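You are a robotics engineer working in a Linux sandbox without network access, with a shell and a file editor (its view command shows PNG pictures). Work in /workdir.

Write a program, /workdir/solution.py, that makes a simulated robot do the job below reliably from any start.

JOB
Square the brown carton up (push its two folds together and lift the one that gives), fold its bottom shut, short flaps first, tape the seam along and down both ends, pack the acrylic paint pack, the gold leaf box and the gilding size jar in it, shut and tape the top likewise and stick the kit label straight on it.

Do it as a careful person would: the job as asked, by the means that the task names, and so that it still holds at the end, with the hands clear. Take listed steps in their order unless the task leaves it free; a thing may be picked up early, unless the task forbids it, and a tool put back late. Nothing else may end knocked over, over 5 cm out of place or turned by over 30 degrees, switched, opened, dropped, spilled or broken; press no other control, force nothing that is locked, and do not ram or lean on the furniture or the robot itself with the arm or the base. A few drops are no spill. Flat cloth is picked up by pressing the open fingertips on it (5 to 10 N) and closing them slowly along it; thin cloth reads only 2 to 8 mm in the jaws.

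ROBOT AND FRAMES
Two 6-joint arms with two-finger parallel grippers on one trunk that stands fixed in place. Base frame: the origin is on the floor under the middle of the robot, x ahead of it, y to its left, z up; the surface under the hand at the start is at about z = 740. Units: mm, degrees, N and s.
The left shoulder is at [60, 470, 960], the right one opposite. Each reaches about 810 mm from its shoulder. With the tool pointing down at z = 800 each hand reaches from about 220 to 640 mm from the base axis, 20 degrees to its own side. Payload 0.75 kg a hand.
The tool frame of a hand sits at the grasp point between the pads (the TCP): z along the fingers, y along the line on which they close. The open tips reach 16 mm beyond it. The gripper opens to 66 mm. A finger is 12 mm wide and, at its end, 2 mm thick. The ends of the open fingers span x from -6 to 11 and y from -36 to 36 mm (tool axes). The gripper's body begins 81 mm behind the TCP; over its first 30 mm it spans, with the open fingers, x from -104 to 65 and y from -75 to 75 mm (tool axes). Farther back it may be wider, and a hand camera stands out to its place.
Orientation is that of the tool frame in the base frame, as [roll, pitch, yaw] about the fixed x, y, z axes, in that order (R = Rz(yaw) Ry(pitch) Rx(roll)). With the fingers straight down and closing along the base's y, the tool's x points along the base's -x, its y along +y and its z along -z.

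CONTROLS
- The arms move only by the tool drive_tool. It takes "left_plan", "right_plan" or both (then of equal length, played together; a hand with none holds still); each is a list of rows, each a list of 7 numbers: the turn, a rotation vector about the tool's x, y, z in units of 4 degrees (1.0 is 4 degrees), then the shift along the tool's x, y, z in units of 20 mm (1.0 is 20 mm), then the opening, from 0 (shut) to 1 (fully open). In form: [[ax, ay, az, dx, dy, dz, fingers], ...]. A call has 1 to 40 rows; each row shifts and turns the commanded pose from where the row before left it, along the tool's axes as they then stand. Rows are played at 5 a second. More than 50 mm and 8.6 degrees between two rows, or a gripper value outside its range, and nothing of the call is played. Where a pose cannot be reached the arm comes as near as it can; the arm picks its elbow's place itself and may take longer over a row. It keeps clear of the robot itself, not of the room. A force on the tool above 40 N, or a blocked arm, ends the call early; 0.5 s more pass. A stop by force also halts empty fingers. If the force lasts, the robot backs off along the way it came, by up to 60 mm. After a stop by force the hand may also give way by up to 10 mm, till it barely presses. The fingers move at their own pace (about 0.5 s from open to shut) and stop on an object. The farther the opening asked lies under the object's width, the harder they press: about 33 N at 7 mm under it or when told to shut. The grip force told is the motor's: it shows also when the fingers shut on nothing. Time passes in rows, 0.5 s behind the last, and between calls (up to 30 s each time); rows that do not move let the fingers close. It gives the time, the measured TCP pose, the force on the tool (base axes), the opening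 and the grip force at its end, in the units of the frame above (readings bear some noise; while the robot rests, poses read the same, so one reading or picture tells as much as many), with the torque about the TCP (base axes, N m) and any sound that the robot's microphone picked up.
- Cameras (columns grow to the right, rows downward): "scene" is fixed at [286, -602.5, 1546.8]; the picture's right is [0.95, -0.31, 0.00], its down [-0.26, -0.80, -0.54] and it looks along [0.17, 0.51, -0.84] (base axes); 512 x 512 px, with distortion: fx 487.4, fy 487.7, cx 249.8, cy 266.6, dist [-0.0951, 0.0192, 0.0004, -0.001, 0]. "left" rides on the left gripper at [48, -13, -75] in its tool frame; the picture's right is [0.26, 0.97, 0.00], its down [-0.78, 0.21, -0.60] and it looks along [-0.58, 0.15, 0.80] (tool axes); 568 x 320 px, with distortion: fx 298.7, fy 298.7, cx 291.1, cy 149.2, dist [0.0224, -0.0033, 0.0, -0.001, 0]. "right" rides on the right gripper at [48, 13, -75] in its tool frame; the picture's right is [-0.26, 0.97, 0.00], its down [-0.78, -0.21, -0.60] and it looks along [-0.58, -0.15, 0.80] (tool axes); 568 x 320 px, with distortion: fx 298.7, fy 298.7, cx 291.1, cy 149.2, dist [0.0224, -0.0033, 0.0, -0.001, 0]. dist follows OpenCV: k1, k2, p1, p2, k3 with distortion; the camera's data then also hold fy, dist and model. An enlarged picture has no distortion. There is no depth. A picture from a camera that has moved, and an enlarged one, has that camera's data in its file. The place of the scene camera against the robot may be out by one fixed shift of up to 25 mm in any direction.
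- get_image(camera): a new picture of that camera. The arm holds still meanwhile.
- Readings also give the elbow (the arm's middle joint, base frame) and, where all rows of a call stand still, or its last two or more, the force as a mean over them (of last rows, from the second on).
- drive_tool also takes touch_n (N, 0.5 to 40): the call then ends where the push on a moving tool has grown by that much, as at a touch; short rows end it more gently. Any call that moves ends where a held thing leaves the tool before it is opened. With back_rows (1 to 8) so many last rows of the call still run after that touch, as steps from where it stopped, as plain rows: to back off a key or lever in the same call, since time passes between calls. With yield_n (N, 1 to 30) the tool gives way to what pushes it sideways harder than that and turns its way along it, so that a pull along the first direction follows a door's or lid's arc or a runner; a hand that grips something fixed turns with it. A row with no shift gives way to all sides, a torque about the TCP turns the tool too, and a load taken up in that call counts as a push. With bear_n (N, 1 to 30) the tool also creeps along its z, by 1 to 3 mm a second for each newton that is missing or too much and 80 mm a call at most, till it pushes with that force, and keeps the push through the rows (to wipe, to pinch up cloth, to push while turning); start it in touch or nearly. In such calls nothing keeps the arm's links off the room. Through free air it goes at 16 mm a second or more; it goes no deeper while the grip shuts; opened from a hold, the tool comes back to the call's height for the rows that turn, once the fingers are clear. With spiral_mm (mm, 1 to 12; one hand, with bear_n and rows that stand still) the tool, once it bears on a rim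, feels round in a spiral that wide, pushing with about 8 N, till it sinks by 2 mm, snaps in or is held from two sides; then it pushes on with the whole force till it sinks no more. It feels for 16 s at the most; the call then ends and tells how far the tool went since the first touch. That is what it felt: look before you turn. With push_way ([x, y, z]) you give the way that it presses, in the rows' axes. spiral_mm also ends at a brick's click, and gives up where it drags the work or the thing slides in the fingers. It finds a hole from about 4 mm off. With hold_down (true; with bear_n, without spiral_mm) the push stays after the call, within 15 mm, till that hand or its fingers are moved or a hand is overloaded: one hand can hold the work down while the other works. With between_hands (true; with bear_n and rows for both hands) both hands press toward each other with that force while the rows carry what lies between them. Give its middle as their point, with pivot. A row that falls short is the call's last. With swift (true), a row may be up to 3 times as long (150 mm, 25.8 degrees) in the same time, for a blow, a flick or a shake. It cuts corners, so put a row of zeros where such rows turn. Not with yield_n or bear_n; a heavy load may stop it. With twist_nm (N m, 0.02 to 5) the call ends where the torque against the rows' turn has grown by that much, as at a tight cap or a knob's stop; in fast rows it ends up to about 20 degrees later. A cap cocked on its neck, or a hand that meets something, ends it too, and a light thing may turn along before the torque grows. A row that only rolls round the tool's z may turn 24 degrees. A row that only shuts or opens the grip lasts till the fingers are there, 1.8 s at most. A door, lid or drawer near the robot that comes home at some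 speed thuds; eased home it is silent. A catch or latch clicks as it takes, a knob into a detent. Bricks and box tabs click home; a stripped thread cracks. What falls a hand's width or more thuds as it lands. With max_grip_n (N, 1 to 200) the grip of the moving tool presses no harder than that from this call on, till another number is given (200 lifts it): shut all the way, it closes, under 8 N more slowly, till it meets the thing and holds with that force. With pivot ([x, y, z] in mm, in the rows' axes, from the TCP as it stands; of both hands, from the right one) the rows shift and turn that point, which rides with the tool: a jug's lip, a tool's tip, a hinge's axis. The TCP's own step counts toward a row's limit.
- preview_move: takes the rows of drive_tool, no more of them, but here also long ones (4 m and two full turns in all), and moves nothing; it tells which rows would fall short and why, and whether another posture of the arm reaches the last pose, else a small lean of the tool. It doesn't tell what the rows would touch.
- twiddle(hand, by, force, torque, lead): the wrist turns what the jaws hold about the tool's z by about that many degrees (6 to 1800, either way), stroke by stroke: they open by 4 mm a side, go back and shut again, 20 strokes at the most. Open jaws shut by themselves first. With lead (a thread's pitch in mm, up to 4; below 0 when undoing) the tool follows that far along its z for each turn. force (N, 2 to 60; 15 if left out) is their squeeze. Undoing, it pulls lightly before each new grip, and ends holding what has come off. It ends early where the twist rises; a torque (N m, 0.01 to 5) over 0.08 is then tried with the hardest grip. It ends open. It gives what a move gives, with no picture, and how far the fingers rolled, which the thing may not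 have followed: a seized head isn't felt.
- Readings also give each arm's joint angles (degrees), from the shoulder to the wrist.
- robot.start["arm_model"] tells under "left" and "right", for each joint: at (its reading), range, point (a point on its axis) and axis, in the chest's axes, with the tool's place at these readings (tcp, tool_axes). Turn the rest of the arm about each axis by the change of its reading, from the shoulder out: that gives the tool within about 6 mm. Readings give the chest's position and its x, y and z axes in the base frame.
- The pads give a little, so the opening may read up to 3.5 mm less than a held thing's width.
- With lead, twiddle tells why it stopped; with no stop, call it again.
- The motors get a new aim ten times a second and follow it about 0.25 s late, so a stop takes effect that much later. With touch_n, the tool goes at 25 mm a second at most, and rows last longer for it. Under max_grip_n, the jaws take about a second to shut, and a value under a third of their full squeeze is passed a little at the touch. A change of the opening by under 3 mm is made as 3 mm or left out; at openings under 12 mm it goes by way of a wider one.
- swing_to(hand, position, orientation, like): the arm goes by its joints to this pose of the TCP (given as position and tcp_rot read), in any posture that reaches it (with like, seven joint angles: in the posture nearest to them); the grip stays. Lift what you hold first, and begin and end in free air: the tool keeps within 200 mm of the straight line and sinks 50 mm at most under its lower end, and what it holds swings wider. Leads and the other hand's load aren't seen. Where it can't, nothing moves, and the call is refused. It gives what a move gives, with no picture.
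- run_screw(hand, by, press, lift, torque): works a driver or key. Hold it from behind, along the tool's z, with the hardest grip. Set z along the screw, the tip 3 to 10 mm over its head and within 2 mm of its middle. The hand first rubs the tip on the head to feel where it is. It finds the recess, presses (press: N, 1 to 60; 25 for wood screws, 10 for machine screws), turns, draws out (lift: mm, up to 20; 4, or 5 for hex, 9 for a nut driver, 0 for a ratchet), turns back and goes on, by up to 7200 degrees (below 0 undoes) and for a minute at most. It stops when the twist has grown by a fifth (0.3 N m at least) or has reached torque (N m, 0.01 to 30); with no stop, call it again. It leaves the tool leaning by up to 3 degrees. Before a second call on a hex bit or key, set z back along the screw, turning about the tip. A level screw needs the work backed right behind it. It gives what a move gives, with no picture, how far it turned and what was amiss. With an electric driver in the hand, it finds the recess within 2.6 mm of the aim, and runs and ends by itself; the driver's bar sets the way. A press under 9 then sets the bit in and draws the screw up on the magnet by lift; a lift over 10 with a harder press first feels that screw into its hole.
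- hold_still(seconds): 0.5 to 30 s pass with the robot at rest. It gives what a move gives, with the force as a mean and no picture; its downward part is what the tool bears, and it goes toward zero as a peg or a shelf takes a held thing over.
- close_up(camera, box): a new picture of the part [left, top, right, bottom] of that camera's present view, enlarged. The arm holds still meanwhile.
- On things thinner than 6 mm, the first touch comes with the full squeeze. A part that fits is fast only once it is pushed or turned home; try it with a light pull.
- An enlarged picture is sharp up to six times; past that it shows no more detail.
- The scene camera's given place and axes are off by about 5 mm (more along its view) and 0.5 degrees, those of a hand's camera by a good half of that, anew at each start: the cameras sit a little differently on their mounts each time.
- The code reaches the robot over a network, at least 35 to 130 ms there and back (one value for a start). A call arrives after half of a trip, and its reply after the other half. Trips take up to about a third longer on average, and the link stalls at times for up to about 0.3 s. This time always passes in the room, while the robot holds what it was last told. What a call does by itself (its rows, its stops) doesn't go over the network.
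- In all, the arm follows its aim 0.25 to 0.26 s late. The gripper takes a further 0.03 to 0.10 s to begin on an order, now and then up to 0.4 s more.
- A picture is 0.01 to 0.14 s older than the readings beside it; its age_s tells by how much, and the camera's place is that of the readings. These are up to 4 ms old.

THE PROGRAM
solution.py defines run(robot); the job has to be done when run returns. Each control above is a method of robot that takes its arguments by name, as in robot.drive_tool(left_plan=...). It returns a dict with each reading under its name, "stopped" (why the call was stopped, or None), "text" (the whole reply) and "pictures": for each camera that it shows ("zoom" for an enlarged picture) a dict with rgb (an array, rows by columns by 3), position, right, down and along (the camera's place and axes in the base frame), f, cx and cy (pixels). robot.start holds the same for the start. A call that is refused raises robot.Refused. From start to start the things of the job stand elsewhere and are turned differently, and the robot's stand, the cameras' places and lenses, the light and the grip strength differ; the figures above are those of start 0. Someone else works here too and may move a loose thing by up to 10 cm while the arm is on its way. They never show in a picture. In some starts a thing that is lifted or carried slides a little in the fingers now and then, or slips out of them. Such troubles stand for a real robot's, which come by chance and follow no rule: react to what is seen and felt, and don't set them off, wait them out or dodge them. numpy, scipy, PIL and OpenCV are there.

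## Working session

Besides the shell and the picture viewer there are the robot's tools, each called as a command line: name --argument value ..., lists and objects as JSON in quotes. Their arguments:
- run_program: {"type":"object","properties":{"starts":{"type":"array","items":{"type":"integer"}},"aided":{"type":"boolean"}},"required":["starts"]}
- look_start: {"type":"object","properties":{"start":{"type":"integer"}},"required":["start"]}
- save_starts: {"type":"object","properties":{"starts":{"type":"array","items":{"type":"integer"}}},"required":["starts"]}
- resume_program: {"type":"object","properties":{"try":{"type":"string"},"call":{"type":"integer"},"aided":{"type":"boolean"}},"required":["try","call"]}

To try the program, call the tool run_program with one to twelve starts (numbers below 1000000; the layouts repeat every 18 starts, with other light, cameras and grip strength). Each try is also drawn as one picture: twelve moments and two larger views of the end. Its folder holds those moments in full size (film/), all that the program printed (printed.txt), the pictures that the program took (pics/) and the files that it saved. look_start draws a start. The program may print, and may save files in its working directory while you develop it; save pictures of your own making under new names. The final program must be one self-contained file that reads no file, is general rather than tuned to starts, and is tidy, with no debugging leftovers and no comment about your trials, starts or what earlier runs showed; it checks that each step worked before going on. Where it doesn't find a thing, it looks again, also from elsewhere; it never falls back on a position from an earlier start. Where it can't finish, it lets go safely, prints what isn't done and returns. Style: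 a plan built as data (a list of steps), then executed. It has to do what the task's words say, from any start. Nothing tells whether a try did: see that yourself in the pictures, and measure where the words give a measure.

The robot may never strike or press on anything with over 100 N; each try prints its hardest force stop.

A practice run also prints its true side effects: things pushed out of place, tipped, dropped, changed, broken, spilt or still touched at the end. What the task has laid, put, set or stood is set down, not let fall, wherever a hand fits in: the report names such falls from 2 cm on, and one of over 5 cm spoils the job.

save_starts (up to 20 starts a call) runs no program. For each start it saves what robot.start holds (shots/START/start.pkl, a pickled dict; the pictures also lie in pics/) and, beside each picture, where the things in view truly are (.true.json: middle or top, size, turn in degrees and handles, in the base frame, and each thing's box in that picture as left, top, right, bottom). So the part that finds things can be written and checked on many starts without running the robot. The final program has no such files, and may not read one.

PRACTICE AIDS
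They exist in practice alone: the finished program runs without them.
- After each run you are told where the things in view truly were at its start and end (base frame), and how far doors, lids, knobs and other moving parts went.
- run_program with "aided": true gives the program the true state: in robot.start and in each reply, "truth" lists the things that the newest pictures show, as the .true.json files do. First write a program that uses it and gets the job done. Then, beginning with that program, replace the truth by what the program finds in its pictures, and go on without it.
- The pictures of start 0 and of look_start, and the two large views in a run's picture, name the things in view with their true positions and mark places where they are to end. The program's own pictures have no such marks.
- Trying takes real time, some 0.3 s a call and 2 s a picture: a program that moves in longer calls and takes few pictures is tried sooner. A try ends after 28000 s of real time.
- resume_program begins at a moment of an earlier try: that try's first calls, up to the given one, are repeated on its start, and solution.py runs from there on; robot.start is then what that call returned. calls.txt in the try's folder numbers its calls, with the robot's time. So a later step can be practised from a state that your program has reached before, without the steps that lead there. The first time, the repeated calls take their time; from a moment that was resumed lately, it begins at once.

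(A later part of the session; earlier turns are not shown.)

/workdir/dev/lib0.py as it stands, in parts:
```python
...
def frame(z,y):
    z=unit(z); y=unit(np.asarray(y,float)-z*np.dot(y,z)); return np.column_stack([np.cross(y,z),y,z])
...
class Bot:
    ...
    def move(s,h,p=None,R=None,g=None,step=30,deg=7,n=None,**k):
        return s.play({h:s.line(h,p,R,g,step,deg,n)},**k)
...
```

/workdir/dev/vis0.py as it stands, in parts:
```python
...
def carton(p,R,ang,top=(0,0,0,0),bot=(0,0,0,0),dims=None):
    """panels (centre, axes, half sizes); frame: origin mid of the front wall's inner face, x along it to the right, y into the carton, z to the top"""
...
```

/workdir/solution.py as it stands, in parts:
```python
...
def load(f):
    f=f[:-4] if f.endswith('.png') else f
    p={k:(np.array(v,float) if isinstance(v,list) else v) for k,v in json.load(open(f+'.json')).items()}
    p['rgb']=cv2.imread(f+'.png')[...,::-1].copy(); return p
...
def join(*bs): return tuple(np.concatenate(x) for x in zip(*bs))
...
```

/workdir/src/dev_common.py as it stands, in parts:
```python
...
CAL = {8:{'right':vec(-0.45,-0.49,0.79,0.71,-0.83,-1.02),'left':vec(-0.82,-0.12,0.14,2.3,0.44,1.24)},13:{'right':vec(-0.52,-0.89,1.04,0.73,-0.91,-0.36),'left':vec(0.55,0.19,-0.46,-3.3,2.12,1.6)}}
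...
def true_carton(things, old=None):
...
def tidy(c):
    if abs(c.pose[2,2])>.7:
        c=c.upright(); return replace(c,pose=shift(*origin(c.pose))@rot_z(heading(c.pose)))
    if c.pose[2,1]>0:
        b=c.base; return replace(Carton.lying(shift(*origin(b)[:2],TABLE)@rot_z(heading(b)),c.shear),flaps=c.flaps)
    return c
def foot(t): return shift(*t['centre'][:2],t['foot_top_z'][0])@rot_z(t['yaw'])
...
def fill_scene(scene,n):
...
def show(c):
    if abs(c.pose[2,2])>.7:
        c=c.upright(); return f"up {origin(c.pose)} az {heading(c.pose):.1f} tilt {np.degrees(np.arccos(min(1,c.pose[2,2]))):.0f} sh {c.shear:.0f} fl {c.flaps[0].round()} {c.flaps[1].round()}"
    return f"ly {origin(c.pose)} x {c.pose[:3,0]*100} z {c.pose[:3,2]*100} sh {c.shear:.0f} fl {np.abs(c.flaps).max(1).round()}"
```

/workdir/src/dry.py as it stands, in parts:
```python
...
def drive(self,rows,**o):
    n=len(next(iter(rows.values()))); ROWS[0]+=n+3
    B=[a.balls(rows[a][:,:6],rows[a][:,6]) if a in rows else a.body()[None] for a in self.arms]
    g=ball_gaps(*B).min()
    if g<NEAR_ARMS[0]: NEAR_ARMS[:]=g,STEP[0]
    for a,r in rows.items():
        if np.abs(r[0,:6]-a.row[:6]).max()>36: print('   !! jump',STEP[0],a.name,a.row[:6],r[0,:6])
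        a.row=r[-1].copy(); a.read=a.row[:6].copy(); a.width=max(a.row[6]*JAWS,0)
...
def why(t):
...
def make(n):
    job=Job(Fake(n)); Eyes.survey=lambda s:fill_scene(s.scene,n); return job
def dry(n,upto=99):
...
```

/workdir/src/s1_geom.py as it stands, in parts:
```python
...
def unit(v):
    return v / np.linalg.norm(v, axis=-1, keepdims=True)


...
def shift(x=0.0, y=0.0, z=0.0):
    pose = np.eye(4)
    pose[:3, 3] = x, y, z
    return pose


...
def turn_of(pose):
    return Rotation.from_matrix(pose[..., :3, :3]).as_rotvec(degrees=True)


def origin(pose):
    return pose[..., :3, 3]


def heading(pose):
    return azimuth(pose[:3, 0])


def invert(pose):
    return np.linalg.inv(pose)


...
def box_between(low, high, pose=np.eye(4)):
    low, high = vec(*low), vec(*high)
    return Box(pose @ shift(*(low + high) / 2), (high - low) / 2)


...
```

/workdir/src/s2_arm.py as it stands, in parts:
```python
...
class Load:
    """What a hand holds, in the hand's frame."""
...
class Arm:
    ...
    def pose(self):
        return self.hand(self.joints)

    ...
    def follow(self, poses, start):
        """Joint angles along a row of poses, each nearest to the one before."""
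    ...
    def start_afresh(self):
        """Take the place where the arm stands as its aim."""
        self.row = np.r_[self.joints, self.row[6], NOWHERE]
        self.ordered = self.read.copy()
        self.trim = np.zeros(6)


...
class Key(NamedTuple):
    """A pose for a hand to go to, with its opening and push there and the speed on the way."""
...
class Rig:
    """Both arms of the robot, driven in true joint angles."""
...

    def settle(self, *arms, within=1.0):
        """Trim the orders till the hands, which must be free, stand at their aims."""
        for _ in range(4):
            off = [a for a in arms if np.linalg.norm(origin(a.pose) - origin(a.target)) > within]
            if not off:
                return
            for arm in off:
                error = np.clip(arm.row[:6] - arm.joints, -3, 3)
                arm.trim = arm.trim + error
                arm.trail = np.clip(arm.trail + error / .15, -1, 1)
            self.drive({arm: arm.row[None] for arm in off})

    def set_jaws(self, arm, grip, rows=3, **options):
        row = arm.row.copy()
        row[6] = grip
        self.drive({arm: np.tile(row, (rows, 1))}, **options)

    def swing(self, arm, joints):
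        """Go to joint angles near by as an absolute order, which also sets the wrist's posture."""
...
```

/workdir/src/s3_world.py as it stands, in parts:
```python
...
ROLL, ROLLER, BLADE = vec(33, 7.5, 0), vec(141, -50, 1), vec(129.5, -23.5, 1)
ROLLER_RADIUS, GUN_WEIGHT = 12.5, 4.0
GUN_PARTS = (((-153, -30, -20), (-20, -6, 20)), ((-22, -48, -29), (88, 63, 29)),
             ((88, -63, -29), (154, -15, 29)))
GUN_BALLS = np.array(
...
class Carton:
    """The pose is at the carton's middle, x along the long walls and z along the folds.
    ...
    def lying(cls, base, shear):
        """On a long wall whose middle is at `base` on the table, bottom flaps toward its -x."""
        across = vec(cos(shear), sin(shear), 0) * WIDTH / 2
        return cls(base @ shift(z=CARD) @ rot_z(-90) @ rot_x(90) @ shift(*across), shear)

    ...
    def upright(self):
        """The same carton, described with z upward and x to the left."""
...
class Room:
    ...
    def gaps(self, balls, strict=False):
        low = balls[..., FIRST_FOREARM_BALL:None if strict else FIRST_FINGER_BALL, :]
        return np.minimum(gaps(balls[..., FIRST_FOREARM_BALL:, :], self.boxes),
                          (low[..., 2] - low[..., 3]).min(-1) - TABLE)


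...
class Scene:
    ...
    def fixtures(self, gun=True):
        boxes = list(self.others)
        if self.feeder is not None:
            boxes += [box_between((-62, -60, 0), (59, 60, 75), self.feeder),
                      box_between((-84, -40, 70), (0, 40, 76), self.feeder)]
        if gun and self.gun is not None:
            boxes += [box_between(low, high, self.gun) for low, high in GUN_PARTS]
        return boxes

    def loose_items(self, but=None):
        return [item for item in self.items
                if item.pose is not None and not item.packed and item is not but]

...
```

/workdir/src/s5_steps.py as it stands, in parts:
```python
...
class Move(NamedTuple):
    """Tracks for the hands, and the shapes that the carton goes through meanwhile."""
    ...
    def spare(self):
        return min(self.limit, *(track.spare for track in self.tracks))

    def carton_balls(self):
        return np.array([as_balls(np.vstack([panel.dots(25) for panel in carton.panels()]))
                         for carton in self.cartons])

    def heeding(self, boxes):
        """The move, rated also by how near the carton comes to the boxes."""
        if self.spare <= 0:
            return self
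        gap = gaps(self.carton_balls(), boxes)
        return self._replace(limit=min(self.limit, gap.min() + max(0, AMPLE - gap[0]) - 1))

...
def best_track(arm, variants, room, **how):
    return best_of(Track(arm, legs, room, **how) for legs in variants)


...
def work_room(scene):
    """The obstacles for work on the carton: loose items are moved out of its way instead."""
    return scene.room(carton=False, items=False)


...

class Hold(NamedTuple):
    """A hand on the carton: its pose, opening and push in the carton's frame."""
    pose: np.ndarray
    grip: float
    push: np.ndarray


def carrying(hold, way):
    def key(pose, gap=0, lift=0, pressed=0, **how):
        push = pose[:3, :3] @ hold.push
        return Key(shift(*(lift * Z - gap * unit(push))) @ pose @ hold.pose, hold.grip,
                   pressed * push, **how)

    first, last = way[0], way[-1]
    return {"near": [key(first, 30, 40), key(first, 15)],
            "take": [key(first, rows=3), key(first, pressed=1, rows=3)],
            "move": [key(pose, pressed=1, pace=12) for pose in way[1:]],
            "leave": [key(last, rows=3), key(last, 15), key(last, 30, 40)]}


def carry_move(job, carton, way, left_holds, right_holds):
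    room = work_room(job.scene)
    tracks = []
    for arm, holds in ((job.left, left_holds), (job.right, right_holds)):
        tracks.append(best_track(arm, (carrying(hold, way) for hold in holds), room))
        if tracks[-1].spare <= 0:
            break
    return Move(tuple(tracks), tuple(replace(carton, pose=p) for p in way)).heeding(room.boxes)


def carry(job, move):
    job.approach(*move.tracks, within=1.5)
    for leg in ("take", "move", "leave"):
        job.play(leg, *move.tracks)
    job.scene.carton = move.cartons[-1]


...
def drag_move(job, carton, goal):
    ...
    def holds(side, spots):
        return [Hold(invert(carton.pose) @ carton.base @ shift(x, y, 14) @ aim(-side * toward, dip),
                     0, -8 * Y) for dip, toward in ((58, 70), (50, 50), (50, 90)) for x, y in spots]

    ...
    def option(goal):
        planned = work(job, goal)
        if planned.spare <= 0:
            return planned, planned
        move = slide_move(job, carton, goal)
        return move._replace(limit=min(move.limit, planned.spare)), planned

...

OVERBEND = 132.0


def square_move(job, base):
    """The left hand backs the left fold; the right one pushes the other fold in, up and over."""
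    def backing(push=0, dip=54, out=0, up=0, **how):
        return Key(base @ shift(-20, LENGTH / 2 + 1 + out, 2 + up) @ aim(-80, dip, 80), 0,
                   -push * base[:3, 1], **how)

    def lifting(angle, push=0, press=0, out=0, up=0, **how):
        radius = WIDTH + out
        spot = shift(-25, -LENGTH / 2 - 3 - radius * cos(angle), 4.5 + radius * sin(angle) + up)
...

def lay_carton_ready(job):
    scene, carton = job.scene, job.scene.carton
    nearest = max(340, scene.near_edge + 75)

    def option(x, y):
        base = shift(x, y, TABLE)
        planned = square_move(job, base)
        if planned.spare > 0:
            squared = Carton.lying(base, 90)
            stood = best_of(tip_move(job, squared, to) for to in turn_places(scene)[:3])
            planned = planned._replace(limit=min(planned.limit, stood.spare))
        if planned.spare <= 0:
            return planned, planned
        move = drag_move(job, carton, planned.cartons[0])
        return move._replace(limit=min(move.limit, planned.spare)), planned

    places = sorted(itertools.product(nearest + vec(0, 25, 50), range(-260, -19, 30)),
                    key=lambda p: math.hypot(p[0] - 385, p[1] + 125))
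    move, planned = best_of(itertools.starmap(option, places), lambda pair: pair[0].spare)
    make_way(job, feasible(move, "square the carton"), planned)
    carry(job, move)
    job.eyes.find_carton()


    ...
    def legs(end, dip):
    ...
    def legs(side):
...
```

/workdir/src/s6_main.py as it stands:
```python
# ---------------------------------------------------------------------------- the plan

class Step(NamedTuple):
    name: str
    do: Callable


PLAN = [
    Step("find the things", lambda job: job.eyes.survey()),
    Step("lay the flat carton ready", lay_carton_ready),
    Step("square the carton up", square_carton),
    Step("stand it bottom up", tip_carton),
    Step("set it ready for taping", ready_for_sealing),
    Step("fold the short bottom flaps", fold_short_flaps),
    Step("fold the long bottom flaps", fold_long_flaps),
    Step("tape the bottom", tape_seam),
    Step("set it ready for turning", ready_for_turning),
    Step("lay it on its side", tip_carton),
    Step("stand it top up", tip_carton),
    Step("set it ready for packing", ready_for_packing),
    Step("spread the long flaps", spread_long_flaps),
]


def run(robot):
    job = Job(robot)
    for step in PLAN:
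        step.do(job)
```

```bash
cd /workdir/src; cat > dev_log.py <<'E'


# ---- logging and checkpoints
CFG = json.load(open('/workdir/src/cfg.json'))
LOGF = open('log.txt','w'); NCALL=[0]; LAST={}; TRUTH={}
def log(*a): print(*a,file=LOGF,flush=True)
_call=Rig.call
def call(self,control,**k):
    NCALL[0]+=1; r=_call(self,control,**k); LAST.update(r)
    for t in r.get('truth') or []: TRUTH[t['name']]=t
    for l in r['text'].split('\n'):
        if l.startswith('heard'): log('     ',l)
    if r.get('stopped'): log('      STOP',r['stopped'])
    return r
Rig.call=call
def status(a):
    e=invert(a.target)@a.pose
    return f"{a.name[0]} {origin(a.pose).round().astype(int)} e{origin(a.pose)-origin(a.target)} r{np.linalg.norm(turn_of(e)):.1f} F{np.round(LAST.get(a.name+'_force',[0])).astype(int)} w{a.width:.1f}"
_play=Rig.play
def play(self,*legs,**o):
    try: _play(self,*legs,**o)
    finally:
        log(f"  {NCALL[0]:4d} {legs[0].name:8s}",' | '.join(status(l.arm) for l in legs))
    if legs[0].name in CFG.get('snap',[]) : snap(self,legs[0].name)
Rig.play=play
def snap(rig,tag):
    r=rig.call('get_image',camera='scene'); cv2.imwrite(f'snap_{NCALL[0]:04d}_{tag}.jpg',r['pictures']['scene']['rgb'][...,::-1])
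    if r.get('truth'):
        c=true_carton(r['truth']); log('       true',show(c) if c else None)
    return r
_swing=Rig.swing
def swing(self,arm,j): log('      swing',arm.name,arm.joints,j); _swing(self,arm,j)
Rig.swing=swing
def save_state(job,name):
    arms={a.name:{k:(v.__dict__ if k=='load' else v) for k,v in a.__dict__.items()} for a in job.rig.arms}
    def enc(v):
        if isinstance(v,(Carton,Item)): return (type(v).__name__,dict(v.__dict__))
        if isinstance(v,Box): return ('Box',dict(pose=v.pose,half=v.half))
        if isinstance(v,list): return [enc(x) for x in v]
        return v
    eyes={k:v for k,v in job.eyes.__dict__.items() if isinstance(v,(np.ndarray,float,int,dict))}
    pickle.dump(dict(n=NCALL[0],arms=arms,scene={k:enc(v) for k,v in job.scene.__dict__.items()},eyes=eyes,truth=TRUTH),open(name,'wb'))
def load_state(job,name):
    S=pickle.load(open(name,'rb')); NCALL[0]=S['n']; TRUTH.update(S['truth'])
    def dec(v):
        if isinstance(v,tuple) and v and v[0] in('Carton','Item','Box'): return globals()[v[0]](**v[1])
        if isinstance(v,list): return [dec(x) for x in v]
        return v
    for a in job.rig.arms:
        for k,v in S['arms'][a.name].items(): setattr(a,k,Load(**v) if k=='load' else v)
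    for k,v in S['scene'].items(): setattr(job.scene,k,dec(v))
    job.eyes.__dict__.update(S['eyes'])
def layout_of(robot):
    p=np.array(robot.start['left_position']); return CFG['start']%18
def run(robot):
    import traceback
    job=Job(robot); first=CFG.get('first',0)
    if CFG.get('from'): load_state(job,f"/workdir/runs/{CFG['from']}/ck{first:02d}.pkl")
    try:
        for i,step in enumerate(PLAN[:CFG.get('upto',99)]):
            if i<first: continue
            log(f'== {i} {step.name} (call {NCALL[0]}, t {LAST.get("time",0):.0f})'); step.do(job); save_state(job,f'ck{i+1:02d}.pkl')
        if 'experiment' in globals(): experiment(job)
        log('end',NCALL[0]); save_state(job,'ck99.pkl')
    except Exception:
        log(traceback.format_exc(limit=-3)); snap(job.rig,'fail')
E
cat > dev_aided.py <<'E'


class Eyes:
    def __init__(s,rig,scene): s.rig,s.scene=rig,scene
    def survey(s):
        n=CFG['start']; fill_scene(s.scene,n%18)
        for a in s.rig.arms:
            a.offsets=CAL[n][a.name]; a.start_afresh(); s.rig.swing(a,a.joints)
    def find_carton(s):
        r=snap(s.rig,'carton'); old=s.scene.carton; c=true_carton(r['truth'])
        if c is None: log('  no carton truth'); return
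        c=tidy(c) if (abs(c.pose[2,2])>.7 or c.flaps.max()<45) else c
        if abs(c.pose[2,2])>.7: c.flaps[:]=np.where(c.flaps==0,old.upright().flaps,c.flaps)
        else: c=replace(old,pose=old.pose) if c.flaps.max()>45 else c
        log('       was ',show(old)); s.scene.carton=c
    def find_items(s):
        snap(s.rig,'items')
        for it in s.scene.loose_items():
            log('      ',it.name,origin(it.pose),'true',TRUTH[it.name]['centre']); it.pose=foot(TRUTH[it.name])
E
cat > build.sh <<'E'
#!/bin/bash
# build.sh 'json cfg' extra files...
cd /workdir/src; echo "$1" > cfg.json; shift
cat s1_geom.py s2_arm.py s3_world.py s4_*.py s5_*.py s6_main.py dev_common.py dev_log.py "$@" > ../solution.py
python -m py_compile ../solution.py
python - <<'P'
import json,pickle
c=json.load(open('cfg.json'))
if c.get('from'): print('resume',c['from'],pickle.load(open(f"/workdir/runs/{c['from']}/ck{c['first']:02d}.pkl",'rb'))['n'])
P
E
chmod +x build.sh; ./build.sh '{"start":13}' dev_aided.py
```

```text
(no output)
```

run_program --starts '[13]' --aided true

```text
start 13: the program ran to its end; ended at 54 s after 29 calls; force stops 0; side effects: none; picture: runs/048_start13/film.png
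truly, at the start (base frame, mm): brown carton middle [410.0, -125.0, 742.0], turned -90.0 degrees; acrylic paint pack middle [320.0, 199.0, 754.0], turned 149.0 degrees; brown carton inside top [365.0, -125.0, 818.0], turned -90.0 degrees; gold leaf box middle [301.0, 39.0, 756.0], turned 50.0 degrees; gilding size jar middle [423.0, 211.0, 760.0], turned 166.0 degrees; kit label middle [505.0, 90.0, 815.0], turned -90.0 degrees; brown carton left bottom flap middle [325.0, -95.0, 748.0], turned to 0.0 degrees (shut 90.0, open 0.0); brown carton front bottom flap middle [321.0, -125.0, 742.0], turned to 0.0 degrees (shut 90.0, open 0.0); brown carton left wall middle [410.0, -95.0, 748.0], turned to 2.0 degrees (shut 90.0, open 0.0); brown carton back bottom flap middle [321.0, -275.0, 751.0], turned to 0.0 degrees (shut 90.0, open 0.0); brown carton back wall middle [410.0, -275.0, 751.0], turned to 178.0 degrees (shut 90.0, open 0.0); brown carton right bottom flap middle [325.0, -305.0, 744.0], turned to -0.0 degrees (shut 90.0, open 0.0); brown carton left top flap middle [495.0, -95.0, 748.0], turned to 0.0 degrees (shut 90.0, open 0.0); label feeder middle [531.0, 90.0, 777.0], turned -90.0 degrees; brown carton front top flap middle [499.0, -125.0, 742.0], turned to 0.0 degrees (shut 90.0, open 0.0); brown carton right wall middle [410.0, -305.0, 744.0], turned to 2.0 degrees (shut 90.0, open 0.0)
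truly, at the end (base frame, mm): brown carton middle [349.0, -137.0, 742.0], turned -90.0 degrees; acrylic paint pack middle [320.0, 199.0, 754.0], turned 149.0 degrees; brown carton inside top [304.0, -137.0, 818.0], turned -90.0 degrees; gold leaf box middle [305.0, 368.0, 756.0], turned 0.0 degrees; gilding size jar middle [423.0, 211.0, 760.0], turned 166.0 degrees; kit label middle [505.0, 90.0, 815.0], turned -90.0 degrees; brown carton left wall middle [349.0, -107.0, 748.0], turned to 2.0 degrees (shut 90.0, open 0.0); brown carton right wall middle [350.0, -317.0, 744.0], turned to 2.0 degrees (shut 90.0, open 0.0); brown carton left bottom flap middle [264.0, -107.0, 748.0], turned to 0.0 degrees (shut 90.0, open 0.0); brown carton back wall middle [350.0, -287.0, 751.0], turned to 178.0 degrees (shut 90.0, open 0.0); brown carton right bottom flap middle [265.0, -317.0, 744.0], turned to 0.0 degrees (shut 90.0, open 0.0); brown carton back bottom flap middle [261.0, -287.0, 751.0], turned to 0.0 degrees (shut 90.0, open 0.0); brown carton front bottom flap middle [260.0, -137.0, 742.0], turned to 0.0 degrees (shut 90.0, open 0.0); brown carton left top flap middle [434.0, -106.0, 748.0], turned to 0.0 degrees (shut 90.0, open 0.0); brown carton right top flap middle [435.0, -316.0, 744.0], turned to 0.0 degrees (shut 90.0, open 0.0); brown carton back top flap middle [438.0, -286.0, 751.0], turned to 0.0 degrees (shut 90.0, open 0.0)
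truly, parts that move: brown carton left bottom flap turns from 90 (shut) to 0 (open) degrees: 0 at the start, 0 to 0 on the way, 0 at the end; brown carton front bottom flap turns from 90 (shut) to 0 (open) degrees: 0 at the start, 0 to 0 on the way, 0 at the end; brown carton left wall turns from 90 (shut) to 0 (open) degrees: 2 at the start, 2 to 2 on the way, 2 at the end; brown carton back bottom flap turns from 90 (shut) to 0 (open) degrees: 0 at the start, 0 to 0 on the way, 0 at the end; brown carton back wall turns from 90 (shut) to 0 (open) degrees: 178 at the start, 178 to 178 on the way, 178 at the end; brown carton right bottom flap turns from 90 (shut) to 0 (open) degrees: -0 at the start, -0 to -0 on the way, 0 at the end; brown carton left top flap turns from 90 (shut) to 0 (open) degrees: 0 at the start, 0 to 0 on the way, 0 at the end; brown carton front top flap turns from 90 (shut) to 0 (open) degrees: 0 at the start, 0 to 0 on the way, 0 at the end
```

```bash
cd /workdir; cat runs/048_start13/log.txt | cut -c1-250; ls runs/048_start13
```

```text
== 0 find the things (call 0, t 0)
      swing left [51.5 12.3 82.3 -3.3 88.5 52.3] [51.5 12.3 82.3 -3.3 88.5 52.3]
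      swing right [50.8 12.4 81.9  0.7 86.3 50.7] [50.8 12.4 81.9  0.7 86.3 50.7]
== 1 lay the flat carton ready (call 2, t 2)
     4 near     l [302  39 790] e[ 0.7 -0.   2. ] r0.3 F[ 2 -1  3] w66.0
     9 in       l [301  38 758] e[-0.  -1.4  2.3] r0.2 F[-1  0  3] w66.0
    10 shut     l [301  37 756] e[-0.3 -1.7 -0.1] r0.4 F[1 0 3] w48.6
    11 lift     l [301  38 826] e[-0.1 -1.3  0.3] r0.4 F[ 0  1 -5] w48.6
    13 near     l [300 370 769] e[-0.3 -0.4 -0.6] r0.5 F[ 2 -2  4] w48.6
    14 down     l [300 371 757] e[-0.1  1.1 -0.5] r0.3 F[1 0 3] w48.6
    15 open     l [299 371 755] e[-0.9  1.3 -0.8] r0.4 F[0 0 3] w58.5
    16 leave    l [300 371 837] e[0.3 0.7 1. ] r0.1 F[-1  0 -5] w58.5
       true ly [ 410.  -200.   746.3] x [  -0. -100.   -0.] z [-100.     0.    -0.1] sh 2 fl [0. 0.]
       acrylic paint pack [320. 199. 740.] true [320.0, 199.0, 754.0]
       gold leaf box [300. 370. 740.] true [305.0, 368.0, 756.0]
       gilding size jar [423. 211. 740.] true [423.0, 211.0, 760.0]
    20 near     l [392 -75 773] e[1.8 0.5 3.8] r0.4 F[ 2 -2  3] w0.0 | r [ 388 -314  769] e[-2.1  0.6 -0.4] r0.4 F[2 1 3] w0.0
    25 take     l [391 -78 760] e[ 0.8 -2.6  6.1] r0.6 F[-5  8 13] w0.0 | r [ 390 -317  755] e[ 0.  -1.9  1.3] r0.2 F[-9 -4 17] w0.0
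    26 move     l [328 -87 755] e[8.5 3.3 1.4] r0.8 F[ 7 -9  0] w0.0 | r [ 327 -330  759] e[7.2 0.5 4.6] r1.1 F[7 4 4] w0.0
    27 leave    l [318 -90 820] e[-1.8  0.4 -4.4] r0.3 F[ 0  2 -5] w0.0 | r [ 320 -331  824] e[-0.4 -0.5 -0.4] r0.3 F[ 0  1 -5] w0.0
       true ly [ 349.3 -211.7  746.2] x [   0.5 -100.    -0.1] z [-100.    -0.5    0. ] sh 2 fl [0. 0.]
       was  ly [ 340.  -215.   746.1] x [   0. -100.    0.] z [-100.   -0.    0.] sh 2 fl [0. 0.]
== 2 square the carton up (call 28, t 54)
Traceback (most recent call last):
  File "solution.py", line 1575, in run
    log(f'== {i} {step.name} (call {NCALL[0]}, t {LAST.get("time",0):.0f})'); step.do(job); save_state(job,f'ck{i+1:02d}.pkl')
                                                                              ~~~~~~~^^^^^
  File "solution.py", line 1008, in square_carton
    move = feasible(square_move(job, base), "square the carton")
  File "solution.py", line 798, in feasible
    raise Trouble(f"no room or reach to {what}")
<run_path>.Trouble: no room or reach to square the carton

       true ly [ 349.3 -211.7  746.2] x [   0.5 -100.    -0.1] z [-100.    -0.5    0. ] sh 2 fl [0. 0.]
calls.txt
ck01.pkl
ck02.pkl
film
film.png
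log.txt
pics
printed.txt
snap_0017_items.jpg
snap_0028_carton.jpg
snap_0029_fail.jpg
solution.py
```

```bash
cd /workdir/src; export OMP_NUM_THREADS=1 OPENBLAS_NUM_THREADS=1
python - <<'E'
s=open('s5_steps.py').read()
old=s[s.index('class Hold(NamedTuple)'):s.index('def carry_move')]
new='''class Hold(NamedTuple):
    """A hand on the carton: its pose, opening and push in the carton's frame."""
    pose: np.ndarray
    grip: float
    push: np.ndarray
    friction: float = 0.0       # that the hand has to overcome on the way


def carrying(hold, way):
    def key(pose, gap=0, lift=0, pressed=0, pull=NOWHERE, **how):
        push = pose[:3, :3] @ hold.push
        return Key(shift(*(lift * Z - gap * unit(push))) @ pose @ hold.pose, hold.grip,
                   pressed * push + pull, **how)

    first, last = way[0], way[-1]
    steps = np.diff(origin(np.array(way) @ hold.pose), axis=0)
    pulls = hold.friction * steps / (np.linalg.norm(steps, axis=1, keepdims=True) + .1)
    return {"near": [key(first, 30, 40), key(first, 15)],
            "take": [key(first, rows=3), key(first, pressed=1, rows=3)],
            "move": [key(pose, pressed=1, pull=pull, pace=12) for pose, pull in zip(way[1:], pulls)],
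            "leave": [key(last, rows=3), key(last, 15), key(last, 30, 40)]}


'''
s=s.replace(old,new)
s=s.replace("0, -8 * Y) for dip, toward in ((58, 70), (50, 50), (50, 90)) for x, y in spots]","0, -8 * Y, 4) for dip, toward in ((58, 70), (50, 50), (50, 90)) for x, y in spots]")
s=s.replace('''    def option(x, y):
        base = shift(x, y, TABLE)
''','''    def option(x, y, toward):
        base = shift(x, y, TABLE) @ rot_z(toward)
''')
s=s.replace('''itertools.product(nearest + vec(0, 25, 50), range(-260, -19, 30)),
                    key=lambda p: math.hypot(p[0] - 385, p[1] + 125))''','''itertools.product(nearest + vec(0, 20, 40, 60), range(-260, -19, 20),
                                      range(-24, 25, 12)),
                    key=lambda p: math.hypot(p[0] - 385, p[1] + 125, 4 * p[2]))''')
open('s5_steps.py','w').write(s)
E
cat > /tmp/t3.py <<'E'
import sys; sys.argv=['x']; exec(open('/workdir/src/dry.py').read())
for n in (2,9,11,13,14,17,3,7):
    job=make(n); job.eyes.survey(); sc=job.scene; nearest=max(340,sc.near_edge+75); R=[]
    t=time.time()
    for x,y,a in itertools.product(nearest+vec(0,20,40,60),range(-260,-19,20),range(-24,25,12)):
        m=square_move(job,shift(x,y,TABLE)@rot_z(a)); R.append((round(m.spare),int(x),y,a))
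    R.sort(reverse=True); print(n,f'{time.time()-t:.0f}s',origin(sc.carton.base)[:2],round(heading(sc.carton.base)),'feeder',origin(sc.feeder)[:2],'hub',HUB[n],sum(r[0]>=11 for r in R),R[:6])
E
python /tmp/t3.py
```

```text
Traceback (most recent call last):
  File "/tmp/t3.py", line 6, in <module>
    m=square_move(job,shift(x,y,TABLE)@rot_z(a)); R.append((round(m.spare),int(x),y,a))
                                                            ~~~~~^^^^^^^^^
OverflowError: cannot convert float infinity to integer
```

```bash
cd /workdir/src; export OMP_NUM_THREADS=1 OPENBLAS_NUM_THREADS=1; sed -i 's/round(m.spare)/round(max(m.spare,-99))/' /tmp/t3.py; python /tmp/t3.py
```

```text
2 4s [363. -90.] 17 feeder [495.2 125.7] hub (495, -405, 27) 1 [(11, 360, -100, 0), (6, 340, -120, 0), (6, 340, -140, 0), (5, 340, -100, 0), (5, 340, -160, 0), (5, 340, -180, 0)]
9 4s [ 480. -207.] -4 feeder [609.3  38.4] hub (535, -567, -8) 30 [(11, 415, -20, 12), (11, 415, -20, 0), (11, 415, -80, 12), (11, 415, -140, 12), (11, 395, -20, 12), (11, 395, -20, 0)]
11 5s [ 522. -210.] 2 feeder [570.  -11.5] hub (461, -646, -1) 8 [(11, 400, -40, 12), (11, 400, -60, 12), (11, 400, -80, 12), (11, 400, -100, 12), (11, 400, -120, 12), (11, 380, -20, 12)]
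13 4s [ 410. -125.] 0 feeder [531.  90.] hub (455, -503, 10) 0 [(6, 360, -20, 0), (6, 340, -140, 0), (5, 360, -40, 0), (5, 360, -60, 0), (5, 340, -20, 0), (5, 340, -40, 0)]
14 5s [ 390. -251.] -5 feeder [604.9 -44.8] hub (566, -594, 2) 36 [(11, 407, -20, 12), (11, 407, -40, 12), (11, 407, -60, 12), (11, 407, -60, -12), (11, 407, -80, 12), (11, 407, -160, 12)]
17 4s [ 343. -105.] 24 feeder [560.6 139.5] hub (491, -488, -5) 1 [(11, 400, -20, 12), (6, 360, -80, 0), (6, 340, -20, 0), (6, 340, -40, 0), (6, 340, -60, 0), (6, 340, -80, 0)]
3 4s [ 368. -118.] 28 feeder [559.  109.9] hub (466, -470, -12) 0 [(9, 380, -20, 0), (9, 380, -40, 0), (6, 340, -20, 0), (6, 340, -40, 0), (6, 340, -240, 0), (6, 340, -260, 0)]
7 5s [522. -16.] -7 feeder [608.9 192.2] hub (546, -341, 3) 17 [(11, 407, -80, -12), (11, 407, -100, -12), (11, 407, -120, -12), (11, 407, -140, -12), (11, 407, -160, 12), (11, 407, -160, -12)]
```

```bash
cd /workdir/src; export OMP_NUM_THREADS=1 OPENBLAS_NUM_THREADS=1; cat > /tmp/t3.py <<'E'
import sys; sys.argv=['x']; exec(open('/workdir/src/dry.py').read())
for n in (13,2):
    job=make(n); job.eyes.survey(); sc=job.scene; nearest=max(340,sc.near_edge+75); R=[]
    for x in (360,390):
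      for y in range(-260,-119,35):
        m=square_move(job,shift(x,y,TABLE)); print(n,x,y,[(round(max(t.spare,-99)),why(t)) for t in m.tracks if t.spare<11],round(gaps(m.carton_balls(),work_room(sc).boxes).min()))
print(job.rig.robot.start['arm_model']['left'])
E
python /tmp/t3.py | cut -c1-900
```

```text
13 360 -260 [(5, 'l:q2=62@squeeze'), (-21, 'r:box[ 342 -549  769]ball36@down')] -12
13 360 -225 [(11, 'l:table@lift'), (-8, 'r:box[ 342 -549  769]ball39@near')] -12
13 360 -190 [(11, 'l:table@lift'), (-14, 'r:box[ 342 -549  769]ball20@squeeze')] -1
13 360 -155 [(11, 'l:table@lift'), (-4, 'r:box[ 342 -549  769]ball20@near')] 11
13 360 -120 [(11, 'l:table@lift'), (7, 'r:box[ 455 -503  769]ball22@down')] -8
13 390 -260 [(1, 'l:q2=66@squeeze'), (-21, 'r:box[ 342 -549  769]ball35@down')] -12
13 390 -225 [(9, 'l:q2=58@squeeze'), (-13, 'r:box[ 342 -549  769]ball39@near')] -12
13 390 -190 [(11, 'l:table@lift'), (-14, 'r:box[ 342 -549  769]ball20@squeeze')] -3
13 390 -155 [(11, 'l:table@lift'), (-7, 'r:box[ 342 -549  769]ball20@down')] 11
13 390 -120 [(11, 'l:table@lift'), (-4, 'r:box[ 455 -503  769]ball22@squeeze')] -8
2 360 -260 [(5, 'l:q2=62@squeeze'), (-5, 'r:box[ 400 -482  769]ball44@lift')] -23
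2 360 -225 [(11, 'l:table@lift'), (-15, 'r:box[ 400 -482  769]ball48@down')] -17
2 360 -190 [(11, 'l:table@lift'), (-11, 'r:box[ 400 -482  769]ball39@near')] -12
2 360 -155 [(11, 'l:table@lift'), (0, 'r:box[ 400 -482  769]ball19@squeeze')] -12
2 360 -120 [(11, 'l:table@lift'), (0, 'r:box[ 400 -482  769]ball20@down')] -12
2 390 -260 [(1, 'l:q2=66@squeeze'), (-9, 'r:box[ 400 -482  769]ball43@lift')] -23
2 390 -225 [(9, 'l:q2=58@squeeze'), (-20, 'r:box[ 400 -482  769]ball34@lift')] -21
2 390 -190 [(11, 'l:table@lift'), (-18, 'r:box[ 400 -482  769]ball39@down')] -12
2 390 -155 [(6, 'l:box[494 126 778]ball21@leave'), (-14, 'r:box[ 400 -482  769]ball20@squeeze')] -12
2 390 -120 [(-10, 'l:box[454 136 813]ball21@leave'), (-12, 'r:box[ 400 -482  769]ball20@down')] -12
{'at': [50.26, 8.07, 0.0, 84.44, 0.0, 88.79, 50.1], 'range': [[-175.0, 175.0], [-104.0, 70.0], [0.0, 0.0], [2.0, 178.0], [-175.0, 175.0], [-105.0, 126.0], [-175.0, 175.0]], 'point': [[60.0, 470.0, -48.0], [60.0, 470.0, 0.0], [60.0, 470.0, 0.0], [124.6, 392.3, 288.7], [252.3, 238.6, 279.9], [316.2, 161.8, 275.5], [314.7, 163.6, 170.8]], 'axis': [[0.0, 0.0, -1.0], [0.769, 0.6393, 0.0], [0.0, 0.0, 0.0], [0.769, 0.6393, 0.0], [-0.6387, 0.7682, 0.0438], [0.769, 0.6393, 0.0], [0.0145, -0.0174, 0.9997]], 'slides': [False, False, False, False, False, False, False], 'tcp': [313.4, 165.3, 75.8], 'tool_axes': [[-0.9999, 0.0019, 0.0137], [0.0021, 0.9998, 0.0174], [-0.0137, 0.0174, -0.9998]]}
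```

```bash
cd /workdir/src; export OMP_NUM_THREADS=1 OPENBLAS_NUM_THREADS=1; python dry.py 13 | cut -c1-300; ./build.sh '{"start":13}' dev_aided.py
```

```text
13 ok 12s sim 485s arms 19 (tape the bottom) [(340, -140, -90), (365, -130, 124), (355, -100, 90), (330, 10, 90)] ['square the carton: 6 lim 6', 'square the carton: 6 l:box[-32   0 768]ball23@lift r:box[-32   0 768]ball24@squeeze lim 6', 'turn the carton over: 5 lim 5']
```

run_program --starts '[13]' --aided true

```text
start 13: the program ran to its end; ended at 60 s after 29 calls; force stops 0; side effects: none; picture: runs/049_start13/film.png
truly, at the start (base frame, mm): brown carton middle [410.0, -125.0, 742.0], turned -90.0 degrees; acrylic paint pack middle [320.0, 199.0, 754.0], turned 149.0 degrees; brown carton inside top [365.0, -125.0, 818.0], turned -90.0 degrees; gold leaf box middle [301.0, 39.0, 756.0], turned 50.0 degrees; gilding size jar middle [423.0, 211.0, 760.0], turned 166.0 degrees; kit label middle [505.0, 90.0, 815.0], turned -90.0 degrees; brown carton left bottom flap middle [325.0, -95.0, 748.0], turned to 0.0 degrees (shut 90.0, open 0.0); brown carton front bottom flap middle [321.0, -125.0, 742.0], turned to 0.0 degrees (shut 90.0, open 0.0); brown carton left wall middle [410.0, -95.0, 748.0], turned to 2.0 degrees (shut 90.0, open 0.0); brown carton back bottom flap middle [321.0, -275.0, 751.0], turned to 0.0 degrees (shut 90.0, open 0.0); brown carton back wall middle [410.0, -275.0, 751.0], turned to 178.0 degrees (shut 90.0, open 0.0); brown carton right bottom flap middle [325.0, -305.0, 744.0], turned to -0.0 degrees (shut 90.0, open 0.0); brown carton left top flap middle [495.0, -95.0, 748.0], turned to 0.0 degrees (shut 90.0, open 0.0); label feeder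 middle [531.0, 90.0, 777.0], turned -90.0 degrees; brown carton front top flap middle [499.0, -125.0, 742.0], turned to 0.0 degrees (shut 90.0, open 0.0); brown carton right wall middle [410.0, -305.0, 744.0], turned to 2.0 degrees (shut 90.0, open 0.0)
truly, at the end (base frame, mm): brown carton middle [343.0, -138.0, 742.0], turned -87.0 degrees; acrylic paint pack middle [320.0, 199.0, 754.0], turned 149.0 degrees; brown carton inside top [298.0, -140.0, 818.0], turned -87.0 degrees; gold leaf box middle [304.0, 366.0, 756.0], turned 0.0 degrees; gilding size jar middle [423.0, 211.0, 760.0], turned 166.0 degrees; kit label middle [505.0, 90.0, 815.0], turned -90.0 degrees; brown carton left wall middle [341.0, -108.0, 748.0], turned to 2.0 degrees (shut 90.0, open 0.0); brown carton right wall middle [352.0, -318.0, 744.0], turned to 2.0 degrees (shut 90.0, open 0.0); brown carton back wall middle [350.0, -288.0, 751.0], turned to 178.0 degrees (shut 90.0, open 0.0); brown carton left bottom flap middle [256.0, -112.0, 748.0], turned to 0.0 degrees (shut 90.0, open 0.0); brown carton right bottom flap middle [267.0, -322.0, 744.0], turned to 0.0 degrees (shut 90.0, open 0.0); brown carton back bottom flap middle [262.0, -292.0, 751.0], turned to 0.0 degrees (shut 90.0, open 0.0); brown carton front bottom flap middle [254.0, -142.0, 742.0], turned to 0.0 degrees (shut 90.0, open 0.0); brown carton left top flap middle [426.0, -103.0, 748.0], turned to 0.0 degrees (shut 90.0, open 0.0); brown carton right top flap middle [437.0, -313.0, 744.0], turned to -0.0 degrees (shut 90.0, open 0.0); brown carton front top flap middle [431.0, -133.0, 742.0], turned to 0.0 degrees (shut 90.0, open 0.0)
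truly, parts that move: brown carton left bottom flap turns from 90 (shut) to 0 (open) degrees: 0 at the start, 0 to 0 on the way, 0 at the end; brown carton front bottom flap turns from 90 (shut) to 0 (open) degrees: 0 at the start, 0 to 0 on the way, 0 at the end; brown carton left wall turns from 90 (shut) to 0 (open) degrees: 2 at the start, 2 to 2 on the way, 2 at the end; brown carton back bottom flap turns from 90 (shut) to 0 (open) degrees: 0 at the start, 0 to 0 on the way, 0 at the end; brown carton back wall turns from 90 (shut) to 0 (open) degrees: 178 at the start, 178 to 178 on the way, 178 at the end; brown carton right bottom flap turns from 90 (shut) to 0 (open) degrees: -0 at the start, -0 to -0 on the way, 0 at the end; brown carton left top flap turns from 90 (shut) to 0 (open) degrees: 0 at the start, 0 to 0 on the way, 0 at the end; brown carton front top flap turns from 90 (shut) to 0 (open) degrees: 0 at the start, 0 to 0 on the way, 0 at the end
```

```bash
cd /workdir; cat runs/049_start13/log.txt | tail -n +18 | cut -c1-200
```

```text
    25 take     l [390 -77 759] e[ 0.  -2.5  4.8] r0.5 F[-5  8 11] w0.0 | r [ 390 -316  757] e[ 0.1 -0.7  2.6] r0.6 F[-6 -2 15] w0.0
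    26 move     l [316 -91 755] e[-3.9 -1.5  1.2] r0.7 F[ 8 -8  2] w0.0 | r [ 325 -331  759] e[ 5.2 -0.5  4.6] r1.1 F[8 2 3] w0.0
    27 leave    l [315 -91 820] e[-4.5 -1.1 -4.1] r0.8 F[-1  2 -6] w0.0 | r [ 320 -331  825] e[ 0.1 -1.1  1.1] r0.5 F[-1  0 -6] w0.0
       true ly [ 346.4 -212.7  746.2] x [  5.1 -99.9  -0.1] z [-99.9  -5.1   0.1] sh 2 fl [0. 0.]
       was  ly [ 340.  -215.   746.1] x [   0. -100.    0.] z [-100.   -0.    0.] sh 2 fl [0. 0.]
== 2 square the carton up (call 28, t 59)
Traceback (most recent call last):
  File "solution.py", line 1579, in run
    log(f'== {i} {step.name} (call {NCALL[0]}, t {LAST.get("time",0):.0f})'); step.do(job); save_state(job,f'ck{i+1:02d}.pkl')
                                                                              ~~~~~~~^^^^^
  File "solution.py", line 1012, in square_carton
    move = feasible(square_move(job, base), "square the carton")
  File "solution.py", line 798, in feasible
    raise Trouble(f"no room or reach to {what}")
<run_path>.Trouble: no room or reach to square the carton

       true ly [ 346.4 -212.7  746.2] x [  5.1 -99.9  -0.1] z [-99.9  -5.1   0.1] sh 2 fl [0. 0.]
```

```bash
cd /workdir/src; export OMP_NUM_THREADS=1 OPENBLAS_NUM_THREADS=1
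python - <<'E'
s=open('s2_arm.py').read()
old=s[s.index('    def settle(self'):s.index('    def set_jaws')]
new='''    def settle(self, *arms, within=1.0):
        """Trim the orders till the hands stand at their aims, apart from the way they push."""
        for _ in range(4):
            errors = {}
            for arm in arms:
                miss, push = origin(arm.target) - origin(arm.pose), arm.row[7:]
                held_off = push * (miss @ push) / (push @ push + 1e-9)
                if np.linalg.norm(miss - held_off) > within:
                    wanted = arm.follow((shift(*-held_off) @ arm.target)[None], arm.row[:6])[0]
                    errors[arm] = np.clip(np.nan_to_num(wanted - arm.joints), -3, 3)
            if not errors:
                return
            for arm, error in errors.items():
                arm.trim = arm.trim + error
                arm.trail = np.clip(arm.trail + error / .15, -1, 1)
            self.drive({arm: arm.row[None] for arm in errors})

'''
s=s.replace(old,new); open('s2_arm.py','w').write(s)
s=open('s5_steps.py').read()
s=s.replace('''for pose, pull in zip(way[1:], pulls)],
''','''for pose, pull in zip(way[1:], pulls)]
            + [key(last, pressed=1)],
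''')
s=s.replace('''    for leg in ("take", "move", "leave"):
        job.play(leg, *move.tracks)
''','''    job.play("take", *move.tracks)
    job.play("move", *move.tracks)
    job.rig.settle(*job.rig.arms, within=2.5)
    job.play("leave", *move.tracks)
''')
old=s[s.index('def square_move'):s.index('def lay_carton_ready')]
new='''SQUEEZES = (3, 10, 18, 25)
RISE = ((4, 25), (6, 25), (11, 18), (20, 10), (30, 6), (45, 4), (60, 3), (75, 3), (88, 3))


def backing_legs(base, roll):
    def key(push=0, dip=54, out=0, up=0, **how):
        return Key(base @ shift(0, LENGTH / 2 + 1 + out, 2 + up) @ aim(-80, dip, roll), 0,
                   -push * base[:3, 1], **how)

    return {"near": [key(out=20, up=60), key(out=16, up=13)],
            "down": [key(out=3, rows=4)],
            "squeeze": [key(force, rows=2) for force in SQUEEZES],
            "lift": [key(force, 54 - max(0, angle - 40) * .17, rows=3) for angle, force in RISE],
            "leave": [key(dip=46), key(dip=46, out=60, up=60), key(dip=54, out=130, up=170)]}


def lifting_legs(base, dip, roll):
    def key(angle, push=0, press=0, out=0, up=0, **how):
        radius = WIDTH + out
        spot = shift(0, -LENGTH / 2 - 3 - radius * cos(angle), 4.5 + radius * sin(angle) + up)
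        return Key(base @ spot @ aim(80, np.interp(angle, (11, 45), (dip, 54)), roll), 0,
                   push * base[:3, 1] - press * Z, **how)

    return {"near": [key(2, out=10, up=55), key(2, out=8, up=6)],
            "down": [key(2, out=1, rows=4)],
            "squeeze": [key(2, force, out=-2, rows=2) for force in SQUEEZES],
            "lift": [key(angle, force, rows=3) for angle, force in RISE],
            "hold": [key(88, 3, 10, rows=3)],
            "bend": [key(angle, 0, press, rows=3)
                     for angle, press in ((100, 10), (110, 8), (120, 6), (OVERBEND, 4))],
            "leave": [key(angle, out=1 + (OVERBEND - angle) / 10) for angle in range(130, 75, -4)]
            + [key(60, out=25, up=65)]}


def square_move(job, base):
    """The left hand backs the left fold; the right one pushes the other fold in, up and over."""
    room = work_room(job.scene)
    cartons = tuple(Carton.lying(base, angle) for angle in (FLAT, 45, 90, 110, OVERBEND))
    clear = Move((), cartons).heeding(room.boxes)
    if clear.spare <= 0:
        return clear
    return clear._replace(tracks=(
        best_track(job.left, (backing_legs(base, roll) for roll in (80, -100)), room),
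        best_track(job.right, (lifting_legs(base, dip, roll)
                               for dip in DIPS for roll in (-80, 100)), room)))


DIPS = (54, 66)


'''
s=s.replace('OVERBEND = 132.0\n\n\n','OVERBEND = 132.0\n').replace(old,new)
s=s.replace("return min(self.limit, *(track.spare for track in self.tracks))","return min([self.limit] + [track.spare for track in self.tracks])")
open('s5_steps.py','w').write(s)
E
cat > /tmp/t3.py <<'E'
import sys; sys.argv=['x']; exec(open('/workdir/src/dry.py').read())
for n in (13,2,3,17):
    job=make(n); job.eyes.survey(); sc=job.scene; nearest=max(335,sc.near_edge+75); R=[]
    t=time.time()
    for x,y,a in itertools.product(nearest+vec(0,20,40,60),range(-260,-59,20),range(-24,25,12)):
        m=square_move(job,shift(x,y,TABLE)@rot_z(a))
        if m.spare>0: R.append((round(min(m.spare,gaps(m.carton_balls(),work_room(sc).boxes).min())),int(x),y,a))
    R.sort(reverse=True); print(n,f'{time.time()-t:.0f}s',sum(r[0]>=11 for r in R),R[:8])
E
python /tmp/t3.py
```

```text
13 10s 3 [(11, 355, -160, 0), (11, 335, -140, 0), (11, 335, -160, 0), (8, 355, -180, 0), (8, 335, -180, 0), (0, 355, -60, 12), (0, 355, -80, 12), (-4, 375, -80, 12)]
2 11s 0 [(0, 335, -100, 0), (-10, 335, -120, 0), (-12, 375, -160, 0), (-12, 355, -140, 0), (-12, 355, -160, 0), (-12, 335, -140, 0), (-12, 335, -160, 0), (-12, 335, -180, 0)]
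3 12s 2 [(11, 335, -60, 0), (11, 335, -80, 0), (9, 355, -140, 0), (8, 375, -140, 0), (7, 355, -120, 0), (7, 335, -100, 0), (7, 335, -120, 0), (5, 335, -140, 0)]
17 12s 9 [(11, 395, -100, 0), (11, 395, -120, 0), (11, 375, -100, 0), (11, 375, -120, 0), (11, 355, -80, 0), (11, 355, -100, 0), (11, 335, -60, 0), (11, 335, -80, 0)]
```

```bash
cd /workdir/src; export OMP_NUM_THREADS=1 OPENBLAS_NUM_THREADS=1
python - <<'E'
s=open('s3_world.py').read()
s=s.replace('''GUN_PARTS = (((-153, -30, -20), (-20, -6, 20)), ((-22, -48, -29), (88, 63, 29)),
             ((88, -63, -29), (154, -15, 29)))''','''GUN_PARTS = [box_between((-153, -30, -20), (20, -6, 20)),
             box_between((80, -63, -29), (154, -15, 29))] + [
    box_between((-53, -22, -29), (53, 22, 29), shift(*ROLL) @ rot_z(a)) for a in (0, 45, 90, 135)]''')
s=s.replace("boxes += [box_between(low, high, self.gun) for low, high in GUN_PARTS]","boxes += [Box(self.gun @ part.pose, part.half) for part in GUN_PARTS]")
open('s3_world.py','w').write(s)
E
sed -i 's/nearest = max(340, scene.near_edge + 75)/nearest = max(335, scene.near_edge + 75)/' s5_steps.py
python /tmp/t3.py | sed -n 2p; echo "DIPS=(66,)" > /tmp/x.py;  ./build.sh '{"start":13}' dev_aided.py /tmp/x.py
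```

```text
2 12s 0 [(0, 355, -120, 12), (0, 335, -100, 0), (-6, 335, -120, 0), (-12, 395, -240, 12), (-12, 375, -160, 0), (-12, 375, -240, 24), (-12, 355, -140, 12), (-12, 355, -140, 0)]
```

run_program --starts '[13]' --aided true

```text
start 13: the program ran to its end; ended at 442 s after 170 calls; force stops 0; side effects: none; picture: runs/050_start13/film.png
truly, at the start (base frame, mm): brown carton middle [410.0, -125.0, 742.0], turned -90.0 degrees; acrylic paint pack middle [320.0, 199.0, 754.0], turned 149.0 degrees; brown carton inside top [365.0, -125.0, 818.0], turned -90.0 degrees; gold leaf box middle [301.0, 39.0, 756.0], turned 50.0 degrees; gilding size jar middle [423.0, 211.0, 760.0], turned 166.0 degrees; kit label middle [505.0, 90.0, 815.0], turned -90.0 degrees; brown carton left bottom flap middle [325.0, -95.0, 748.0], turned to 0.0 degrees (shut 90.0, open 0.0); brown carton front bottom flap middle [321.0, -125.0, 742.0], turned to 0.0 degrees (shut 90.0, open 0.0); brown carton left wall middle [410.0, -95.0, 748.0], turned to 2.0 degrees (shut 90.0, open 0.0); brown carton back bottom flap middle [321.0, -275.0, 751.0], turned to 0.0 degrees (shut 90.0, open 0.0); brown carton back wall middle [410.0, -275.0, 751.0], turned to 178.0 degrees (shut 90.0, open 0.0); brown carton right bottom flap middle [325.0, -305.0, 744.0], turned to -0.0 degrees (shut 90.0, open 0.0); brown carton left top flap middle [495.0, -95.0, 748.0], turned to 0.0 degrees (shut 90.0, open 0.0); label feeder middle [531.0, 90.0, 777.0], turned -90.0 degrees; brown carton front top flap middle [499.0, -125.0, 742.0], turned to 0.0 degrees (shut 90.0, open 0.0); brown carton right wall middle [410.0, -305.0, 744.0], turned to 2.0 degrees (shut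 90.0, open 0.0)
truly, at the end (base frame, mm): brown carton middle [262.0, 69.0, 866.0], turned -57.0 degrees; acrylic paint pack middle [360.0, 260.0, 754.0], turned 125.0 degrees; brown carton inside top [326.0, 110.0, 911.0], turned -57.0 degrees; gilding size jar middle [433.0, 390.0, 761.0], turned -3.0 degrees; kit label middle [505.0, 90.0, 815.0], turned -90.0 degrees; red tape gun middle [434.0, -510.0, 769.0], turned 10.0 degrees; brown carton left wall middle [267.0, 201.0, 866.0], turned to 91.1 degrees (shut 90.0, open 0.0); brown carton left top flap middle [268.0, 201.0, 782.0], turned to 1.4 degrees (shut 90.0, open 0.0); brown carton back bottom flap middle [357.0, 134.0, 919.0], turned to 87.8 degrees (shut 90.0, open 0.0); label feeder middle [531.0, 90.0, 777.0], turned -90.0 degrees; brown carton front bottom flap middle [294.0, 89.0, 918.0], turned to 88.8 degrees (shut 90.0, open 0.0); brown carton right bottom flap middle [362.0, 53.0, 913.0], turned to 89.6 degrees (shut 90.0, open 0.0); brown carton front top flap middle [262.0, 69.0, 778.0], turned to 1.1 degrees (shut 90.0, open 0.0); brown carton right wall middle [383.0, 22.0, 866.0], turned to 91.1 degrees (shut 90.0, open 0.0); brown carton right top flap middle [383.0, 22.0, 782.0], turned to 0.0 degrees (shut 90.0, open 0.0)
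truly, parts that move: brown carton left bottom flap turns from 90 (shut) to 0 (open) degrees: 0 at the start, 0 to 119.9 on the way, 89.6 at the end; brown carton front bottom flap turns from 90 (shut) to 0 (open) degrees: 0 at the start, 0 to 90 on the way, 88.8 at the end; brown carton left wall turns from 90 (shut) to 0 (open) degrees: 2 at the start, 2 to 134.9 on the way, 91.1 at the end; brown carton back bottom flap turns from 90 (shut) to 0 (open) degrees: 0 at the start, -0.2 to 88 on the way, 87.8 at the end; brown carton back wall turns from 90 (shut) to 0 (open) degrees: 178 at the start, 45.1 to 178 on the way, 88.9 at the end; brown carton right bottom flap turns from 90 (shut) to 0 (open) degrees: -0 at the start, -0 to 128.5 on the way, 89.6 at the end; brown carton left top flap turns from 90 (shut) to 0 (open) degrees: 0 at the start, 0 to 1.4 on the way, 1.4 at the end; brown carton front top flap turns from 90 (shut) to 0 (open) degrees: 0 at the start, -1 to 3.5 on the way, 1.1 at the end
```

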